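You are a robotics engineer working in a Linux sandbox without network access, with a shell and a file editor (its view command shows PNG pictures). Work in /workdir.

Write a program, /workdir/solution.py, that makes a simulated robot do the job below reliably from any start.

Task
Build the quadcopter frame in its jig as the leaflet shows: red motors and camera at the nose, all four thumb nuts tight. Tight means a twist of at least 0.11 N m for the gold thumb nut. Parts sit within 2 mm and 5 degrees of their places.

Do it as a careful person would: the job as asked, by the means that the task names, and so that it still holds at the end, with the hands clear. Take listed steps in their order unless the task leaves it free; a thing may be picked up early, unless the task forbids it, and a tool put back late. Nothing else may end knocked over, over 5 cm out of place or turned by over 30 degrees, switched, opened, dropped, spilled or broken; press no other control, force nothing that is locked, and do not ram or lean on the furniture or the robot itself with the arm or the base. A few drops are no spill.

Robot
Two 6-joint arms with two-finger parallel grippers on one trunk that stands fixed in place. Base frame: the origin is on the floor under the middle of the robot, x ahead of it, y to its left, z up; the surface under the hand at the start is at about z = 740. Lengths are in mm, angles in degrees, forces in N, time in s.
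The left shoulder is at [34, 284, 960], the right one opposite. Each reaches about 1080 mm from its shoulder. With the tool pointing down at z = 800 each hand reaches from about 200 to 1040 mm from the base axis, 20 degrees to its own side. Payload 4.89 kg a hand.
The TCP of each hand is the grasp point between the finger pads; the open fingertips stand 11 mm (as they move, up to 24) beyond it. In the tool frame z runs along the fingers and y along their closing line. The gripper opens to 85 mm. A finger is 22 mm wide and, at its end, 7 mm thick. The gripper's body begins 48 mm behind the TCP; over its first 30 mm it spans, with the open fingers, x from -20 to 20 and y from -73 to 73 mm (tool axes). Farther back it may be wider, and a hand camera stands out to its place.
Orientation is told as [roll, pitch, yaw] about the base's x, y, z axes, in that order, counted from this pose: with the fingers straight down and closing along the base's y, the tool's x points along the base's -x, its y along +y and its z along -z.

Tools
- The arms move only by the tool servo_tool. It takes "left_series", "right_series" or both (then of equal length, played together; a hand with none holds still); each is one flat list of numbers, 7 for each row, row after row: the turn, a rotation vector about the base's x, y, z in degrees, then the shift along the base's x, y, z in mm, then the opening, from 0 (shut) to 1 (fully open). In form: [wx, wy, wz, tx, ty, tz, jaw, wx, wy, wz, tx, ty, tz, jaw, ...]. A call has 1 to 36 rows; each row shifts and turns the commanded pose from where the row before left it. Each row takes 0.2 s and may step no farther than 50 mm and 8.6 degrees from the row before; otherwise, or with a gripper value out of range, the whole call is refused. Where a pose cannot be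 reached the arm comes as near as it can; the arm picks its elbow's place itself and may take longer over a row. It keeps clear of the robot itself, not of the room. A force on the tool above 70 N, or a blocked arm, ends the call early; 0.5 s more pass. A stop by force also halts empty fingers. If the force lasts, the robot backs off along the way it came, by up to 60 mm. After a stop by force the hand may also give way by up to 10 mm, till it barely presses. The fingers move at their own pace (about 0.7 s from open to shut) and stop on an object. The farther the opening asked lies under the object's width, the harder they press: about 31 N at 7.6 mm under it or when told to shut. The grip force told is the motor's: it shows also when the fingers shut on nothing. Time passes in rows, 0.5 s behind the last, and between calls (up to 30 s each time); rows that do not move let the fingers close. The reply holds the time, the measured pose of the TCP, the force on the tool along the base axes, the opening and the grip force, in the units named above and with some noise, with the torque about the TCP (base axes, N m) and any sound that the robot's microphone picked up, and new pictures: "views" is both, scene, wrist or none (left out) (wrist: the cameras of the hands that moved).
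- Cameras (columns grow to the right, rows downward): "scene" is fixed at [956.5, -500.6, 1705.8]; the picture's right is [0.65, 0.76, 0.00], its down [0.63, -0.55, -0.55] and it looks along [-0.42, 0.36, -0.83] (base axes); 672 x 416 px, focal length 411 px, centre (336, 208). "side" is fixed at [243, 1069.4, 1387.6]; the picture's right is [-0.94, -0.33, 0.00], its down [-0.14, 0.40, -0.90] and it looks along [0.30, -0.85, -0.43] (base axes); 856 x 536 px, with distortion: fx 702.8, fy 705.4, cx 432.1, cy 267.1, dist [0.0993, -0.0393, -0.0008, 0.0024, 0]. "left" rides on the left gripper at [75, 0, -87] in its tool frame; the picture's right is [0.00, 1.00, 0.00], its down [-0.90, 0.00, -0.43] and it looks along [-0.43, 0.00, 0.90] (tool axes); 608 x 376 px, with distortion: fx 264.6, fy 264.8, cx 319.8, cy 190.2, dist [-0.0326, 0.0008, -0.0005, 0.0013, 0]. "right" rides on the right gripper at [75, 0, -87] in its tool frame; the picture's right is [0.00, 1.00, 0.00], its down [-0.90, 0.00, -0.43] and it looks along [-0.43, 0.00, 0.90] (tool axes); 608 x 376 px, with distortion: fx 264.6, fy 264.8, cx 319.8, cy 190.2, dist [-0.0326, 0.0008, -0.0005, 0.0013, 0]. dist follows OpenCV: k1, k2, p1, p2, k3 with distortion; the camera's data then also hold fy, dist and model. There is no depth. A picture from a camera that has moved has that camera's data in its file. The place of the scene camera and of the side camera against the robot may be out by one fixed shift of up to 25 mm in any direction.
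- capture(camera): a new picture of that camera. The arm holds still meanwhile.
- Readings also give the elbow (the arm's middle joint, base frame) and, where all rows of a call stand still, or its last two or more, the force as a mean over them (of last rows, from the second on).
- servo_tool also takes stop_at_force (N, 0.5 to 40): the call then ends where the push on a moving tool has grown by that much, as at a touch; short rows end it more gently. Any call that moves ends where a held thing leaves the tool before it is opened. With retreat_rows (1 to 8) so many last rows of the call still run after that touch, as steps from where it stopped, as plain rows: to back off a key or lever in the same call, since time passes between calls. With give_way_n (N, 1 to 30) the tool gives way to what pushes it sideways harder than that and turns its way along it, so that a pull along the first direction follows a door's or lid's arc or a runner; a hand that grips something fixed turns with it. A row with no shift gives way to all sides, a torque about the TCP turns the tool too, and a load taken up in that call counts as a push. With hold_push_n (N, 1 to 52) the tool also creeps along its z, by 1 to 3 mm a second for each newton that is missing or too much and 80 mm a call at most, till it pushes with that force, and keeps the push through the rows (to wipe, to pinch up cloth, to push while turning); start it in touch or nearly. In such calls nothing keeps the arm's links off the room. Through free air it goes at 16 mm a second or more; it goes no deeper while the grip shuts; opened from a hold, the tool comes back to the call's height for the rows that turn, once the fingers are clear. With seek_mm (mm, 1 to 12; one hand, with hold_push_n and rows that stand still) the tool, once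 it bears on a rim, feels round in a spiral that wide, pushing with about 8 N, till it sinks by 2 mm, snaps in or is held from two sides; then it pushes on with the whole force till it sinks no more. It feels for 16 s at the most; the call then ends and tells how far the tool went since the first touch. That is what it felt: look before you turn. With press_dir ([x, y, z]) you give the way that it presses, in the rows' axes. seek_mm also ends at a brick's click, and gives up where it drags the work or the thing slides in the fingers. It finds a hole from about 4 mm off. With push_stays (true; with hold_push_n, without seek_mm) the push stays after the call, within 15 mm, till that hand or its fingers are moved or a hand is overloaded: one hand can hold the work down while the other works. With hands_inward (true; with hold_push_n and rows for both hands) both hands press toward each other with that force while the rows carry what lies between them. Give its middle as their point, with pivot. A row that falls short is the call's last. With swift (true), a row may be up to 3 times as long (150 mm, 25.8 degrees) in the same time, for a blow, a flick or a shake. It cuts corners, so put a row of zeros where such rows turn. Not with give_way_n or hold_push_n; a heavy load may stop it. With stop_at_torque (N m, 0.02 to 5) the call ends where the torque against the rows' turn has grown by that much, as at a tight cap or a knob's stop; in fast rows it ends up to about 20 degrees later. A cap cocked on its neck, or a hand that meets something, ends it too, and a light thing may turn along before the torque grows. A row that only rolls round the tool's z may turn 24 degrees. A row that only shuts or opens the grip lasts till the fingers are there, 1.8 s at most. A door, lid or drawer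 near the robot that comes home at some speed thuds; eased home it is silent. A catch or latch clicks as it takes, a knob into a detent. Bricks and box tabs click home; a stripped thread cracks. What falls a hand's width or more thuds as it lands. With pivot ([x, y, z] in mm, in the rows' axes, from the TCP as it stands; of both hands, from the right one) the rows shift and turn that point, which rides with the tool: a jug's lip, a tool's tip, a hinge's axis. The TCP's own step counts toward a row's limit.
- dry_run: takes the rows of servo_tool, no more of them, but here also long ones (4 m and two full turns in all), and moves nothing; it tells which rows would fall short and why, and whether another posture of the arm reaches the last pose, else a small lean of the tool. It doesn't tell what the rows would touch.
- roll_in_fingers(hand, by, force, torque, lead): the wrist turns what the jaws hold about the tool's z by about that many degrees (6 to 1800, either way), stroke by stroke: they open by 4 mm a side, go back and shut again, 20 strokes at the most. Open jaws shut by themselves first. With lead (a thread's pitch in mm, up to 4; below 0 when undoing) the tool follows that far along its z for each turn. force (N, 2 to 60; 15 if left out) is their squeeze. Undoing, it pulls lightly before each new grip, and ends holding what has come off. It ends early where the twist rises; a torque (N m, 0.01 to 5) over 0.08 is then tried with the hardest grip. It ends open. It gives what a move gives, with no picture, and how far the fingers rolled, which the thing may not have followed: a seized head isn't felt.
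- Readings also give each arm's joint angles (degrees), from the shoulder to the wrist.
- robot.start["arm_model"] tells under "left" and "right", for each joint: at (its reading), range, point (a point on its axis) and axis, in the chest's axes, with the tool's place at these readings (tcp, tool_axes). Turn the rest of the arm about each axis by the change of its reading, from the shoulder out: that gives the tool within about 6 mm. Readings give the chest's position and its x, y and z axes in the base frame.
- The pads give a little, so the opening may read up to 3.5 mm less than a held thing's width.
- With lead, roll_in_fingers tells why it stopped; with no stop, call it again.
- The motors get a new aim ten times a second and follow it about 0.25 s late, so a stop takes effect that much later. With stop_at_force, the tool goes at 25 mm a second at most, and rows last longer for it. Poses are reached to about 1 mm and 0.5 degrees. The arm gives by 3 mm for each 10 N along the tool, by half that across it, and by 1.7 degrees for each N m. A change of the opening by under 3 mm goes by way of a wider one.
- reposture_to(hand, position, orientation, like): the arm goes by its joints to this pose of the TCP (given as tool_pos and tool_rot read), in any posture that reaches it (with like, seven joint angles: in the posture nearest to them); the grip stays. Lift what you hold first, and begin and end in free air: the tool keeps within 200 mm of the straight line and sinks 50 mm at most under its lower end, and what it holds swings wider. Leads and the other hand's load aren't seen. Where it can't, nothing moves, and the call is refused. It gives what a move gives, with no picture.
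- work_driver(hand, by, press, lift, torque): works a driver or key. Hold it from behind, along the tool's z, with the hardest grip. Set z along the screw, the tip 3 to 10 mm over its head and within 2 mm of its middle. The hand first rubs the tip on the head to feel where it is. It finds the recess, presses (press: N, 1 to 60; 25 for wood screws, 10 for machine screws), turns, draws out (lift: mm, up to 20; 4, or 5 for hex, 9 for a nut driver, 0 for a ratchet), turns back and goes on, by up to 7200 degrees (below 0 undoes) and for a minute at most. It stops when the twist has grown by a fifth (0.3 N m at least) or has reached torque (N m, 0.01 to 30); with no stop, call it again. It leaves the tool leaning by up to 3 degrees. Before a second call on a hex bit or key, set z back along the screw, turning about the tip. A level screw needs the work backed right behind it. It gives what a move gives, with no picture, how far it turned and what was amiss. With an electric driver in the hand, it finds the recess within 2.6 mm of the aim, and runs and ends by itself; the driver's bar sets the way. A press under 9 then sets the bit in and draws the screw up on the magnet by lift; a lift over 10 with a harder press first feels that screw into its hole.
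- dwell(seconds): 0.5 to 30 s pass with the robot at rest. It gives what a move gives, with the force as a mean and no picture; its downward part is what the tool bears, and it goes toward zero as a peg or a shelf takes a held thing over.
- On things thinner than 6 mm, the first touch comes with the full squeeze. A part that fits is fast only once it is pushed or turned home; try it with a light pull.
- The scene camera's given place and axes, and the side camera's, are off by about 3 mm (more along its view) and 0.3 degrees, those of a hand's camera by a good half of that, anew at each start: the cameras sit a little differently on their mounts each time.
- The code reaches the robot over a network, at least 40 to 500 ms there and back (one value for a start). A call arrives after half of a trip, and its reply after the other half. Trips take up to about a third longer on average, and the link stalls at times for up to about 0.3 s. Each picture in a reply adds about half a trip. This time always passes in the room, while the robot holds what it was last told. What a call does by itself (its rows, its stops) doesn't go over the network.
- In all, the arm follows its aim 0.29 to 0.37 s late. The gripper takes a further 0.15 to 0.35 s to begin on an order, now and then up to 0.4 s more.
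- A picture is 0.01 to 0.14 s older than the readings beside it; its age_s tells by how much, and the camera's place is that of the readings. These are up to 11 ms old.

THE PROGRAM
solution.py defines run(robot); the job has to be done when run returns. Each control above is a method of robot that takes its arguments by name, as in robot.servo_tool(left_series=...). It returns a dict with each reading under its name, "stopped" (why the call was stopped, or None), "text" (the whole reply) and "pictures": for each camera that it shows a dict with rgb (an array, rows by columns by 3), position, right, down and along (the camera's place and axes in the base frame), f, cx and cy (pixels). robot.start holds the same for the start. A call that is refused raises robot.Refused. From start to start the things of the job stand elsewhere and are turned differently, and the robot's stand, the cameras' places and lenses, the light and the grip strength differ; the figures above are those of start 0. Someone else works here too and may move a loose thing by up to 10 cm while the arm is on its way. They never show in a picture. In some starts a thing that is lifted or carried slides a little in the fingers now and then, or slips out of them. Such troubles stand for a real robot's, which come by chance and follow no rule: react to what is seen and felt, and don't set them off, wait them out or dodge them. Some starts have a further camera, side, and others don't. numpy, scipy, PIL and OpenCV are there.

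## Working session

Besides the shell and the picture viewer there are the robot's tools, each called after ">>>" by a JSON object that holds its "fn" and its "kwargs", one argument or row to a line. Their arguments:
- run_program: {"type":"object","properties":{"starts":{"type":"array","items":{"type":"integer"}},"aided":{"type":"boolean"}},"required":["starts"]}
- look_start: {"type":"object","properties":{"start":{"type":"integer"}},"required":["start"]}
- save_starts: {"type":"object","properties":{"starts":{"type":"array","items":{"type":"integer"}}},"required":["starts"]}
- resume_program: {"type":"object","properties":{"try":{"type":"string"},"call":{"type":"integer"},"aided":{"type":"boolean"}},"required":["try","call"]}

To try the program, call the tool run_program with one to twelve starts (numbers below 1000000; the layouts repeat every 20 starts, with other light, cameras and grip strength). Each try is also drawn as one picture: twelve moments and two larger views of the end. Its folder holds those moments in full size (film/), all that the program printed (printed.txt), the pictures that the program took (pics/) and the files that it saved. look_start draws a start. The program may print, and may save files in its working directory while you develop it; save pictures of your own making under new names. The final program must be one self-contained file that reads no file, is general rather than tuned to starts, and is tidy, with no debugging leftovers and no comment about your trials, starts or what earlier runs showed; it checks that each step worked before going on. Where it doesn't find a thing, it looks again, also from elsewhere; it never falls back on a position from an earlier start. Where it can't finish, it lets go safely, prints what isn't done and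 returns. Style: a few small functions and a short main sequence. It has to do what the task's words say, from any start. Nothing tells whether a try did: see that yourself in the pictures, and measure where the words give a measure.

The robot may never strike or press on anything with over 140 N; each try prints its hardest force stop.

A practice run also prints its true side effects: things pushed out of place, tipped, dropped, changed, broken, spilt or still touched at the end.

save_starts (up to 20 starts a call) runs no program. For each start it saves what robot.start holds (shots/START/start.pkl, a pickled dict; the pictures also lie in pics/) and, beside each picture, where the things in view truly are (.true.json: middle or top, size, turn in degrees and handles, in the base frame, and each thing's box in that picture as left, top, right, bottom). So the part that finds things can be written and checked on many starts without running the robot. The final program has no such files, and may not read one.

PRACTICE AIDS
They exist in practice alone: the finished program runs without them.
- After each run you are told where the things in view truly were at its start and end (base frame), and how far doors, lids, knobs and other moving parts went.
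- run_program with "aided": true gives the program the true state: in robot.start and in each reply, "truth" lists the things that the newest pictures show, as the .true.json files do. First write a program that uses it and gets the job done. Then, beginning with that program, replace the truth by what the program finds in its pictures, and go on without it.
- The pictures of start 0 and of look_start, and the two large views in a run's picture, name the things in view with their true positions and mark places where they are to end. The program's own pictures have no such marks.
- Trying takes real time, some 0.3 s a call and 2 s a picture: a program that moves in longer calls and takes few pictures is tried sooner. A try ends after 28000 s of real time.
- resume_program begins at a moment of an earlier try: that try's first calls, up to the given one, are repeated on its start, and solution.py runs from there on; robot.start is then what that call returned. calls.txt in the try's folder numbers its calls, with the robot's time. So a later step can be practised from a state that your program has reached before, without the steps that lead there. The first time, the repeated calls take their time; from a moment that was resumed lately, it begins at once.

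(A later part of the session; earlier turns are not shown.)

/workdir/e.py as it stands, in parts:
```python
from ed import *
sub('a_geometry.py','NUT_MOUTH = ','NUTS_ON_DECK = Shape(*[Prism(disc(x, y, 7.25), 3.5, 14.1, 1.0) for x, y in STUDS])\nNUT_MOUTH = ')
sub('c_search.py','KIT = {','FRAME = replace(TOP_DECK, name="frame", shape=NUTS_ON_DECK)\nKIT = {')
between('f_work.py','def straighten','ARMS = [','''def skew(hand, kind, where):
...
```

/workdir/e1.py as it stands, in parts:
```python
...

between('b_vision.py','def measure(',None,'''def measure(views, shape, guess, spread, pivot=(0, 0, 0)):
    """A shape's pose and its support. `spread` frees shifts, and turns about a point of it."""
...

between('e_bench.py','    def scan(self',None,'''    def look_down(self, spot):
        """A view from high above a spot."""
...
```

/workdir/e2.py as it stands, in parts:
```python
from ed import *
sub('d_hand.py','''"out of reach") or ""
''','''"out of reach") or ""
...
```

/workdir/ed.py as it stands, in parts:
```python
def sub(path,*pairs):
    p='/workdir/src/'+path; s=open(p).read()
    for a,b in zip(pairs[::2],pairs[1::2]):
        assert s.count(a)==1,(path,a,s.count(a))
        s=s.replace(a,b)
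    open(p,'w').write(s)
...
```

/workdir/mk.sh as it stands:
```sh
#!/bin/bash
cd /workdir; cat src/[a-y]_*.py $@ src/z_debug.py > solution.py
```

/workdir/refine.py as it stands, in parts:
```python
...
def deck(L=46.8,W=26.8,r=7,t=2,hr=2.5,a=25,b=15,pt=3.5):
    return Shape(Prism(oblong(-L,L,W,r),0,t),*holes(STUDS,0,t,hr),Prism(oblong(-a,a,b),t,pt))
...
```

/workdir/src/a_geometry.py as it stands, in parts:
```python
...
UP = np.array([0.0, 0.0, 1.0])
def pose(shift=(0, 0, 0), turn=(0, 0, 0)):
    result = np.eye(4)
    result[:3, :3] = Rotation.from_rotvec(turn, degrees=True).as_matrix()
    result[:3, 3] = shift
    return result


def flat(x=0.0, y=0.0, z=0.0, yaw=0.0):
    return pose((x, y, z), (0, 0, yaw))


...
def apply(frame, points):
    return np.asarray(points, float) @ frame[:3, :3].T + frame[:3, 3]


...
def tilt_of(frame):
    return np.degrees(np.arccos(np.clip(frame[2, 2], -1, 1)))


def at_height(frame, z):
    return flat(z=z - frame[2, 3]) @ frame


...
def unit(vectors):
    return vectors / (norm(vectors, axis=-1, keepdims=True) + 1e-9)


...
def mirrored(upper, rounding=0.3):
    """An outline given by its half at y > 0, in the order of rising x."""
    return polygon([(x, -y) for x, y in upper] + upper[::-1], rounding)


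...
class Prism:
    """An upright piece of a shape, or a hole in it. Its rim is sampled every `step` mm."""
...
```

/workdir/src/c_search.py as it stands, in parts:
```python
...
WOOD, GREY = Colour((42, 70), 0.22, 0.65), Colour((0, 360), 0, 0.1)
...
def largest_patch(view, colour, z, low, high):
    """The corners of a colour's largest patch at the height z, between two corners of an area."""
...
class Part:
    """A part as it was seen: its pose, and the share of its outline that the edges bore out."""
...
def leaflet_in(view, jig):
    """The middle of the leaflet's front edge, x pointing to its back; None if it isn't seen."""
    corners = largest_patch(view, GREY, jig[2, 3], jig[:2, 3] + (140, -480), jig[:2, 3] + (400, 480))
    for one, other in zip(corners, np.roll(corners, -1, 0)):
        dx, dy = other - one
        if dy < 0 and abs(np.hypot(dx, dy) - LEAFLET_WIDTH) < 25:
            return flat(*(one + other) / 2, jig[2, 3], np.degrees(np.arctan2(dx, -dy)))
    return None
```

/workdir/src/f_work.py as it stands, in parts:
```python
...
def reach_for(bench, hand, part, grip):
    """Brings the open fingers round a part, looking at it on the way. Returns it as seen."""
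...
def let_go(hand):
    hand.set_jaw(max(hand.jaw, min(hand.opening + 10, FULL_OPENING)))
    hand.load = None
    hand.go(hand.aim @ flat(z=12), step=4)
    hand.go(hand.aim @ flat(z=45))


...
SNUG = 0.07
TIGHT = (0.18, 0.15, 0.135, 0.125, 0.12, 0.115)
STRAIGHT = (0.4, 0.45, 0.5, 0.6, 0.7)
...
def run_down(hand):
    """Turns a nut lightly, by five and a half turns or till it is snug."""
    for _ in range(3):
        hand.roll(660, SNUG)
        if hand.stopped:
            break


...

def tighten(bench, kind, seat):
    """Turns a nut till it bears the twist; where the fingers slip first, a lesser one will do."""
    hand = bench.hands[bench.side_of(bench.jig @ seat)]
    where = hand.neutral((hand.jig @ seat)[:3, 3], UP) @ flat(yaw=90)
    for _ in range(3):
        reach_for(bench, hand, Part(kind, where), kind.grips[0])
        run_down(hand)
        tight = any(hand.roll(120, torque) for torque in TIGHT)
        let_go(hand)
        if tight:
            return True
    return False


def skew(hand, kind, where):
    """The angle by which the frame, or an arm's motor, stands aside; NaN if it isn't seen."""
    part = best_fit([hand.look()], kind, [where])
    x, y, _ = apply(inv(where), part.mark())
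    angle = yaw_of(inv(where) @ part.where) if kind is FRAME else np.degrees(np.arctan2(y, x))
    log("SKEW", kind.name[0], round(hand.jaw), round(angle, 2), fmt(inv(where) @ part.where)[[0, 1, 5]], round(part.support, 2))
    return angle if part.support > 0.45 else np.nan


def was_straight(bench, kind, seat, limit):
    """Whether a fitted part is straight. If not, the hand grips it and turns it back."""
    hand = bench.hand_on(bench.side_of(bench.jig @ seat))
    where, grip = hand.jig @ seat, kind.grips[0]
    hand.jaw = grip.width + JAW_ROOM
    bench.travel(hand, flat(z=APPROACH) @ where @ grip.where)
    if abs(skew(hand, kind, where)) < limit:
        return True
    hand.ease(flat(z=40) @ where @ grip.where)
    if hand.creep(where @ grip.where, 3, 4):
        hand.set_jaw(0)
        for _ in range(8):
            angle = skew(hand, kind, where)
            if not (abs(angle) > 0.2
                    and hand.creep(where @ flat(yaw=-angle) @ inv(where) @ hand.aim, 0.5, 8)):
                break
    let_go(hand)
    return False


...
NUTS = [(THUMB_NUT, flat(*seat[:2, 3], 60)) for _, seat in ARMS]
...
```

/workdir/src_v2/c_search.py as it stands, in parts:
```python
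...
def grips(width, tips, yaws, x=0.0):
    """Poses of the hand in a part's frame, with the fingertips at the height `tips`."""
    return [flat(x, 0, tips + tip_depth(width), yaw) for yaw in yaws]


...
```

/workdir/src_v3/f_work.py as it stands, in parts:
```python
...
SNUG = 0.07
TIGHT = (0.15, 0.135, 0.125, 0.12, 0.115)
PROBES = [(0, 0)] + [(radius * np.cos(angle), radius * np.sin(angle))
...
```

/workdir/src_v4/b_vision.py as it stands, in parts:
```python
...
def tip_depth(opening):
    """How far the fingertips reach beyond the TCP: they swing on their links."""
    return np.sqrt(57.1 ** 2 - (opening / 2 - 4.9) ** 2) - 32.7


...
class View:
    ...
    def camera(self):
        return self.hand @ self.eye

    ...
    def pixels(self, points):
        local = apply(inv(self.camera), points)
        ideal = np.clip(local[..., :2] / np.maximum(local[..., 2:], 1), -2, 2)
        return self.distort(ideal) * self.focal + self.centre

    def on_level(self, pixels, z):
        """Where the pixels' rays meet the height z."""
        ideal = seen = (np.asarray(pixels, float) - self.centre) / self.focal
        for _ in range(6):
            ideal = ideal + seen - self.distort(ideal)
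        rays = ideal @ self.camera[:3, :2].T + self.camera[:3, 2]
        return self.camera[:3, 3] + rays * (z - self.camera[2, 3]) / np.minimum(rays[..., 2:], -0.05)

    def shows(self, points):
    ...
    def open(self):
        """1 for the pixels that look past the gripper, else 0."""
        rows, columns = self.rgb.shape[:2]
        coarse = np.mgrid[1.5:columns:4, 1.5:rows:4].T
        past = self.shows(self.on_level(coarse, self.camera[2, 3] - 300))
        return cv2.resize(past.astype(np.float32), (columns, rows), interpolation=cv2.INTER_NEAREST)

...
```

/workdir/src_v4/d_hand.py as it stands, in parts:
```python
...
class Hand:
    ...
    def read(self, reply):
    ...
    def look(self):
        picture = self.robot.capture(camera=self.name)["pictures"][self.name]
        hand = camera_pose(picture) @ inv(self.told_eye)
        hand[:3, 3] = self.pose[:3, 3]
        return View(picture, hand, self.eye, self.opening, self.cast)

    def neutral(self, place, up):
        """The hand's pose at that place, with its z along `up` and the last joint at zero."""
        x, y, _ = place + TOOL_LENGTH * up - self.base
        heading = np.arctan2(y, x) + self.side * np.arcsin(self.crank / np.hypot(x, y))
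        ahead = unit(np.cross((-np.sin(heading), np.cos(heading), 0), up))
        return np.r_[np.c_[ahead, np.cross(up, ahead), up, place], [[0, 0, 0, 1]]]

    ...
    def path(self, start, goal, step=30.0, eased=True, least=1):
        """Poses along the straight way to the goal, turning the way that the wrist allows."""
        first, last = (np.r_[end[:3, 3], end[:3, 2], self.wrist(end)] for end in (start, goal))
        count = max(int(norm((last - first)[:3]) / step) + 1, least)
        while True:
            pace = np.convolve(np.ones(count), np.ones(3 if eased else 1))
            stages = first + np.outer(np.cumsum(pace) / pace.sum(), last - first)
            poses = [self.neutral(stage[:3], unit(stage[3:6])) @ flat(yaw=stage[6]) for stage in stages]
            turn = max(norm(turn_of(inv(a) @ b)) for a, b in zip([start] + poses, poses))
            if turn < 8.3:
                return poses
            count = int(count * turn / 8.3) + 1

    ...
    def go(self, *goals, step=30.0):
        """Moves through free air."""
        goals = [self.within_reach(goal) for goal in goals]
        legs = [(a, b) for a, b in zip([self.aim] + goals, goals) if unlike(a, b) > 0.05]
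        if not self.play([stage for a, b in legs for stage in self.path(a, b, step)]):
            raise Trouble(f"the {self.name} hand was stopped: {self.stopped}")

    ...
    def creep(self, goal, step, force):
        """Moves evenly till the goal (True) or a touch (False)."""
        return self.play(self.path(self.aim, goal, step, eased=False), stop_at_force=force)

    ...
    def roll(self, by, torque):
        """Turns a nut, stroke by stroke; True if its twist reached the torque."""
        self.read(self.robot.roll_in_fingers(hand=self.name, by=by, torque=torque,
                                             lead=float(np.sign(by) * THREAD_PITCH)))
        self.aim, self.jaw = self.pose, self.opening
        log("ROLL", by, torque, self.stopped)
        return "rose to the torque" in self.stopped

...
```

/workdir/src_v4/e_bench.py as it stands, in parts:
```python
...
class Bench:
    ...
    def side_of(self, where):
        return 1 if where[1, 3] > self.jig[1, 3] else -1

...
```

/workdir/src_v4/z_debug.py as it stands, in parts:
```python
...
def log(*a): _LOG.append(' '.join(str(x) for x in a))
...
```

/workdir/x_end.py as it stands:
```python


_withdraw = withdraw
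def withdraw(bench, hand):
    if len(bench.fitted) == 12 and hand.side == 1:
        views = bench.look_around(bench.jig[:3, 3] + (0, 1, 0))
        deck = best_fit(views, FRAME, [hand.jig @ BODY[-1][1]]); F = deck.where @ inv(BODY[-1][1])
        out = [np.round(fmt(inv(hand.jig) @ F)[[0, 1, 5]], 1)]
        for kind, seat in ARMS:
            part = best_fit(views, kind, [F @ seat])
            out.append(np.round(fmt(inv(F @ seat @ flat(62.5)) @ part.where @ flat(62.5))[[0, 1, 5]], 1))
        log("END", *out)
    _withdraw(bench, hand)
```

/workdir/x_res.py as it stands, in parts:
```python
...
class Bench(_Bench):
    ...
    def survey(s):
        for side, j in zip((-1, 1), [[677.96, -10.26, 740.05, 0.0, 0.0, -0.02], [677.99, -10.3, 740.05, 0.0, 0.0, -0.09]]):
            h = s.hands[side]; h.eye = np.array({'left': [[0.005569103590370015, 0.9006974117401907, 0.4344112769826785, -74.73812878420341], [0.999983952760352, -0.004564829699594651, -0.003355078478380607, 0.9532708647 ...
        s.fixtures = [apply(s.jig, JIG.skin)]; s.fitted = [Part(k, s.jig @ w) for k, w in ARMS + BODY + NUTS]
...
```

>>> {"fn": "resume_program", "kwargs": {
  "try": "023_start51",
  "call": 369,
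  "aided": true
}}

```text
start 51: the program ran to its end; ended at 1731 s after 122 calls; force stops 0; side effects: none; picture: runs/029_start51/film.png
truly, at the start (base frame, mm): red motor arm middle [588.0, 180.0, 760.0], turned -148.0 degrees; red motor arm middle [652.0, -295.0, 760.0], turned -5.0 degrees; blue motor arm middle [640.0, -209.0, 760.0], turned 1.0 degrees; blue motor arm middle [606.0, 286.0, 760.0], turned 6.0 degrees; flight stack plate middle [585.0, 385.0, 751.0], turned -143.0 degrees; green camera mount middle [744.0, 360.0, 753.0], turned -128.0 degrees; orange tail mount middle [826.0, -206.0, 753.0], turned -117.0 degrees; top deck middle [715.0, -398.0, 756.0], turned -73.0 degrees; gold thumb nut middle [859.0, 440.0, 746.0], turned 89.0 degrees; gold thumb nut middle [817.0, 165.0, 746.0], turned 100.0 degrees; gold thumb nut middle [766.0, -312.0, 746.0], turned -68.0 degrees; gold thumb nut middle [639.0, -489.0, 746.0], turned 132.0 degrees; plate rest middle [715.0, -398.0, 747.0], turned -73.0 degrees; bottom plate middle [678.0, -10.0, 783.0], turned -90.0 degrees
truly, at the end (base frame, mm): red motor arm middle [600.0, 58.0, 783.0], turned 131.0 degrees; red motor arm middle [600.0, -77.0, 783.0], turned -130.0 degrees; blue motor arm middle [755.0, -79.0, 783.0], turned -50.0 degrees; blue motor arm middle [756.0, 56.0, 783.0], turned 50.0 degrees; flight stack plate middle [678.0, -10.0, 780.0], turned -91.0 degrees; green camera mount middle [629.0, -9.0, 784.0], turned -92.0 degrees; orange tail mount middle [728.0, -12.0, 784.0], turned -92.0 degrees; top deck middle [678.0, -10.0, 799.0], turned -92.0 degrees; gold thumb nut middle [640.0, 11.0, 806.0], turned 22.0 degrees; gold thumb nut middle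 [716.0, 9.0, 806.0], turned 66.0 degrees; gold thumb nut middle [715.0, -31.0, 806.0], turned -105.0 degrees; gold thumb nut middle [639.0, -29.0, 806.0], turned 154.0 degrees; bottom plate middle [678.0, -10.0, 783.0], turned -91.0 degrees; leaflet middle [1029.0, 33.0, 873.0], turned -86.0 degrees; plate rest middle [715.0, -398.0, 747.0], turned -73.0 degrees
```

```bash
cd /workdir; f=$(ls -d runs/029*); find $f -name log.txt | xargs grep -h "EXP\|Trace\|Error" | cut -c1-200
```

```text
EXP 0 start -135.0  827.9
EXP 0 snug 58.0 the twist at the wrist rose to the torque asked for 827.6
EXP 0 0.18 31.0  827.6
EXP 0 0.115 31.0 the twist at the wrist rose to the torque asked for 827.2
EXP 3 start 92.0  828.0
EXP 3 snug -62.0 the twist at the wrist rose to the torque asked for 827.9
EXP 3 0.18 -96.0  827.7
EXP 3 0.115 -99.0  828.1
EXP 2 start -1.0  828.2
EXP 2 snug 174.0 the twist at the wrist rose to the torque asked for 828.0
EXP 2 0.18 155.0  828.0
EXP 2 0.115 154.0 the twist at the wrist rose to the torque asked for 827.9
EXP 1 start -91.0  827.8
EXP 1 snug 88.0 the twist at the wrist rose to the torque asked for 827.4
EXP 1 0.18 66.0 it turns too hard, or the strokes slip, at about 0.12 N m 827.4
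EXP 1 0.115 66.0 the twist at the wrist rose to the torque asked for 827.4
EXP 0 start 31.0  827.7
EXP 0 snug 37.0 the twist at the wrist rose to the torque asked for 827.7
EXP 0 0.1 27.0 the twist at the wrist rose to the torque asked for 827.7
EXP 0 0.18 22.0  827.4
EXP 3 start -99.0  827.9
EXP 3 snug -97.0 the twist at the wrist rose to the torque asked for 827.9
EXP 3 0.1 -95.0 the twist at the wrist rose to the torque asked for 828.1
EXP 3 0.18 -105.0  828.4
```

```bash
cd /workdir && cat > x_exp.py <<'EOF'


def run(robot):
    bench = Bench(robot); bench.survey()
    for index, tips in ((2, 0.3), (3, 0.6), (1, 0.6)):
        kind, seat = NUTS[index]
        hand = bench.hands[bench.side_of(bench.jig @ seat)]
        place = (hand.jig @ seat)[:3, 3]
        def note(label):
            hand.look()
            t = min((t for t in robot.truth if 'nut' in t['name']), key=lambda t: norm(np.array(t['centre'][:2]) - place[:2]))
            log("EXP", index, label, t['yaw'], hand.stopped[:110], round(hand.pose[2, 3], 1), hand.force)
        where = hand.neutral(place, UP) @ flat(yaw=90)
        part = reach_for(bench, hand, Part(kind, where), kind.grips[0])
        run_down(hand); note('snug')
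        for _ in range(2):
            hand.creep(at_height(hand.aim, place[2] + tips + tip_depth(15)), 1, 4); note('down')
            hand.roll(240, 0.18); note('deep')
        hand.go(flat(z=2) @ hand.aim)
        for tq in (0.125, 0.115):
            hand.roll(120, tq); note(tq)
        let_go(hand)
EOF
./mk.sh x_res.py x_exp.py
```

```text
(no output)
```

>>> {"fn": "resume_program", "kwargs": {
  "try": "023_start51",
  "call": 369,
  "aided": true
}}

```text
start 51: the program ran to its end; ended at 1678 s after 86 calls; force stops 0; side effects: none; picture: runs/030_start51/film.png
truly, at the start (base frame, mm): red motor arm middle [588.0, 180.0, 760.0], turned -148.0 degrees; red motor arm middle [652.0, -295.0, 760.0], turned -5.0 degrees; blue motor arm middle [640.0, -209.0, 760.0], turned 1.0 degrees; blue motor arm middle [606.0, 286.0, 760.0], turned 6.0 degrees; flight stack plate middle [585.0, 385.0, 751.0], turned -143.0 degrees; green camera mount middle [744.0, 360.0, 753.0], turned -128.0 degrees; orange tail mount middle [826.0, -206.0, 753.0], turned -117.0 degrees; top deck middle [715.0, -398.0, 756.0], turned -73.0 degrees; gold thumb nut middle [859.0, 440.0, 746.0], turned 89.0 degrees; gold thumb nut middle [817.0, 165.0, 746.0], turned 100.0 degrees; gold thumb nut middle [766.0, -312.0, 746.0], turned -68.0 degrees; gold thumb nut middle [639.0, -489.0, 746.0], turned 132.0 degrees; plate rest middle [715.0, -398.0, 747.0], turned -73.0 degrees; bottom plate middle [678.0, -10.0, 783.0], turned -90.0 degrees
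truly, at the end (base frame, mm): red motor arm middle [601.0, 58.0, 783.0], turned 131.0 degrees; red motor arm middle [599.0, -76.0, 783.0], turned -130.0 degrees; blue motor arm middle [754.0, -79.0, 783.0], turned -51.0 degrees; blue motor arm middle [756.0, 56.0, 783.0], turned 51.0 degrees; flight stack plate middle [678.0, -10.0, 780.0], turned -92.0 degrees; green camera mount middle [630.0, -9.0, 784.0], turned -92.0 degrees; orange tail mount middle [728.0, -12.0, 784.0], turned -92.0 degrees; top deck middle [678.0, -10.0, 799.0], turned -92.0 degrees; gold thumb nut middle [641.0, 11.0, 806.0], turned -136.0 degrees; gold thumb nut middle [717.0, 9.0, 806.0], turned 16.0 degrees; gold thumb nut middle [715.0, -31.0, 806.0], turned -176.0 degrees; gold thumb nut middle [639.0, -29.0, 806.0], turned 84.0 degrees; bottom plate middle [678.0, -10.0, 783.0], turned -92.0 degrees; leaflet middle [1029.0, 33.0, 873.0], turned -86.0 degrees; plate rest middle [715.0, -398.0, 747.0], turned -73.0 degrees
```

```bash
cd /workdir; f=$(ls -d runs/030*); find $f -name log.txt | xargs grep -h "EXP\|Trace\|Error" | cut -c1-200
```

```text
EXP 2 snug -170.0 the twist at the wrist rose to the torque asked for 827.7 [0.3 0.6 0.1]
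EXP 2 down -170.0  824.9 [-1.   0.1 -0.6]
EXP 2 deep 114.0  825.6 [ 0.7 -0.2  0.9]
EXP 2 down 114.0  825.2 [-1.  -0.3  3. ]
EXP 2 deep 82.0  825.8 [ 0.7 -0.7 -0.6]
EXP 2 0.125 82.0 the twist at the wrist rose to the torque asked for 827.7 [-0.4  0.5  0.6]
EXP 2 0.115 82.0 the twist at the wrist rose to the torque asked for 827.7 [-0.1  0.  -0.5]
EXP 3 snug -82.0 the twist at the wrist rose to the torque asked for 827.9 [ 0.8 -0.4 -0.1]
EXP 3 down -82.0  824.9 [ 0.  -0.6  0.5]
EXP 3 deep -133.0 it turns too hard, or the strokes slip, at about 0.14 N m 826.2 [-0.4 -0.6 -0.1]
EXP 3 down -133.0  825.4 [-1.  -0.2  0.1]
EXP 3 deep -176.0 it turns too hard, or the strokes slip, at about 0.15 N m 825.6 [0.3 0.4 0.9]
EXP 3 0.125 -176.0 the twist at the wrist rose to the torque asked for 827.9 [0.  0.1 0.4]
EXP 3 0.115 -176.0  828.0 [-0.6 -0.4 -1. ]
EXP 1 snug 83.0 the twist at the wrist rose to the torque asked for 828.1 [ 0.5  0.3 -0.4]
EXP 1 down 83.0  825.3 [ 0.2 -0.2  0.5]
EXP 1 deep 36.0  825.6 [ 0.   0.8 -0.4]
EXP 1 down 36.0  824.6 [-0.7 -0.5 -0.3]
EXP 1 deep 16.0  825.8 [-1.  -0.4 -0.6]
EXP 1 0.125 16.0  827.7 [ 0.1  0.4 -0.4]
EXP 1 0.115 16.0 the twist at the wrist rose to the torque asked for 827.6 [-1.   0.4  0.4]
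```

```bash
cd /workdir && cp -r src src_v5 && cat ed.py && python3 - <<'EOF'
from ed import *
f='src/f_work.py'
import inspect
s=open(f).read()
a=s.index("def tighten("); b=s.index("def skew(")
s=s[:a]+'''def tighten(bench, kind, seat):
    """Turns a nut home with a deep grip, then tries its twist with the fingers clear of the deck.

    Where the fingers slip before they reach a twist, the next lower one will do.
    """
    hand, grip = bench.hands[bench.side_of(bench.jig @ seat)], kind.grips[0]
    where = hand.neutral((hand.jig @ seat)[:3, 3], UP) @ flat(yaw=90)
    for _ in range(3):
        reach_for(bench, hand, Part(kind, where), grip)
        run_down(hand)
        hand.creep(at_height(hand.aim, where[2, 3] + 0.6 + tip_depth(grip.width)), 1, 4)
        hand.roll(300, TIGHT[0])
        hand.go(flat(z=2.5) @ hand.aim)
        tight = any(hand.roll(120, torque) for torque in TIGHT)
        let_go(hand)
        if tight:
            return True
    return False


'''+s[b:]
s=s.replace("TIGHT = (0.18, 0.15, 0.135, 0.125, 0.12, 0.115)","TIGHT = (0.15, 0.135, 0.125, 0.12, 0.115)")
s=s.replace("part.support > 0.45 else np.nan","part.support > 0.35 else np.nan")
s=s.replace('''            angle = skew(hand, kind, where)
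            if not (abs(angle) > 0.2
                    and hand.creep(where @ flat(yaw=-angle) @ inv(where) @ hand.aim, 0.5, 8)):
                break
''','''            angle = skew(hand, kind, where)
            back = where @ flat(yaw=-0.7 * np.nan_to_num(angle)) @ inv(where)
            if not (abs(angle) > 0.25 and hand.creep(back @ hand.aim, 0.5, 8)):
                break
''')
open(f,'w').write(s)
EOF
cat src/[a-y]_*.py | grep -v '^ *log(' | awk 'length>100{print length": "$0}'
```

```text
def sub(path,*pairs):
    p='/workdir/src/'+path; s=open(p).read()
    for a,b in zip(pairs[::2],pairs[1::2]):
        assert s.count(a)==1,(path,a,s.count(a))
        s=s.replace(a,b)
    open(p,'w').write(s)
def between(path,a,b,new):
    p='/workdir/src/'+path; s=open(p).read(); i=s.index(a); j=s.index(b,i+1) if b else len(s)
    open(p,'w').write(s[:i]+new+s[j:])
102:     Prism(mirrored([(-47, 27), (-26.2, 27), (-18, 22.4), (18, 22.4), (26.2, 27), (47, 27)], 4), 0, 2),
101:         return self.camera[:3, 3] + rays * (z - self.camera[2, 3]) / np.minimum(rays[..., 2:], -0.05)
101:         """The distance along each normal to the likeliest edge in reach; NaN where there is none."""
101:             errors = np.concatenate([((view.pixels(apply(moved, points)) - targets) * normals).sum(1)
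102:         inside = ((hue - low) % 360 <= high - low) & (self.least <= strength) & (strength < self.most)
101:     corners = largest_patch(view, GREY, jig[2, 3], jig[:2, 3] + (140, -480), jig[:2, 3] + (400, 480))
101:         self.stopped = reply["stopped"] or ("out of reach" in reply["text"] and "out of reach") or ""
104:             poses = [self.neutral(stage[:3], unit(stage[3:6])) @ flat(yaw=stage[6]) for stage in stages]
102:             if tilt_of(part.where) < 4 and norm(Part(part.kind, where).points().mean(0) - middle) < 2:
```

```bash
cd /workdir && python3 - <<'EOF'
from ed import *
sub('a_geometry.py','''    Prism(mirrored([(-47, 27), (-26.2, 27), (-18, 22.4), (18, 22.4), (26.2, 27), (47, 27)], 4), 0, 2),
''','''    Prism(mirrored([(-47, 27), (-26.2, 27), (-18, 22.4),
                    (18, 22.4), (26.2, 27), (47, 27)], 4), 0, 2),
''')
sub('b_vision.py','''        rays = ideal @ self.camera[:3, :2].T + self.camera[:3, 2]
        return self.camera[:3, 3] + rays * (z - self.camera[2, 3]) / np.minimum(rays[..., 2:], -0.05)
''','''        place, rays = self.camera[:3, 3], ideal @ self.camera[:3, :2].T + self.camera[:3, 2]
        return place + rays * (z - place[2]) / np.minimum(rays[..., 2:], -0.05)
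''','The distance along each normal to the likeliest edge in reach; NaN where there is none.','The distance along each normal to the likeliest edge in reach; NaN if there is none.',
'''            errors = np.concatenate([((view.pixels(apply(moved, points)) - targets) * normals).sum(1)
                                     for view, points, targets, normals in matches])
''','''            errors = np.hstack([((view.pixels(apply(moved, points)) - targets) * normals).sum(1)
                                for view, points, targets, normals in matches])
''')
sub('c_search.py','''        inside = ((hue - low) % 360 <= high - low) & (self.least <= strength) & (strength < self.most)
        return (inside & (view.opponent[..., 0] > 25)) * view.open
''','''        vivid = (self.least <= strength) & (strength < self.most) & (view.opponent[..., 0] > 25)
        return (vivid & ((hue - low) % 360 <= high - low)) * view.open
''','''    corners = largest_patch(view, GREY, jig[2, 3], jig[:2, 3] + (140, -480), jig[:2, 3] + (400, 480))
''','''    x, y, z = jig[:3, 3]
    corners = largest_patch(view, GREY, z, (x + 140, y - 480), (x + 400, y + 480))
''','return flat(*(one + other) / 2, jig[2, 3], np','return flat(*(one + other) / 2, z, np')
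sub('d_hand.py','''        self.stopped = reply["stopped"] or ("out of reach" in reply["text"] and "out of reach") or ""
''','''        fell_short = "out of reach" if "out of reach" in reply["text"] else ""
        self.stopped = reply["stopped"] or fell_short
''','''            stages = first + np.outer(np.cumsum(pace) / pace.sum(), last - first)
            poses = [self.neutral(stage[:3], unit(stage[3:6])) @ flat(yaw=stage[6]) for stage in stages]
''','''            poses = [self.neutral(stage[:3], unit(stage[3:6])) @ flat(yaw=stage[6])
                     for stage in first + np.outer(np.cumsum(pace) / pace.sum(), last - first)]
''')
sub('e_bench.py','''            if tilt_of(part.where) < 4 and norm(Part(part.kind, where).points().mean(0) - middle) < 2:
''','''            shift = norm(Part(part.kind, where).points().mean(0) - middle)
            if tilt_of(part.where) < 4 and shift < 2:
''')
EOF
cat > mkfinal.sh <<'EOF'
#!/bin/bash
cd /workdir; cat src/[a-y]_*.py | grep -v '^ *log(' > solution.py; python3 -c "import solution"
EOF
chmod +x mkfinal.sh; ./mkfinal.sh; grep -c "log(" solution.py; grep -n "log(" solution.py; awk 'length>100' solution.py; wc -l solution.py; ./mk.sh x_end.py; python3 -c "import solution"
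```

```text
1
271:    red, green, blue = np.moveaxis(np.log(cv2.GaussianBlur(rgb + 6.0, (0, 0), 0.7)), -1, 0)
1460 solution.py
```

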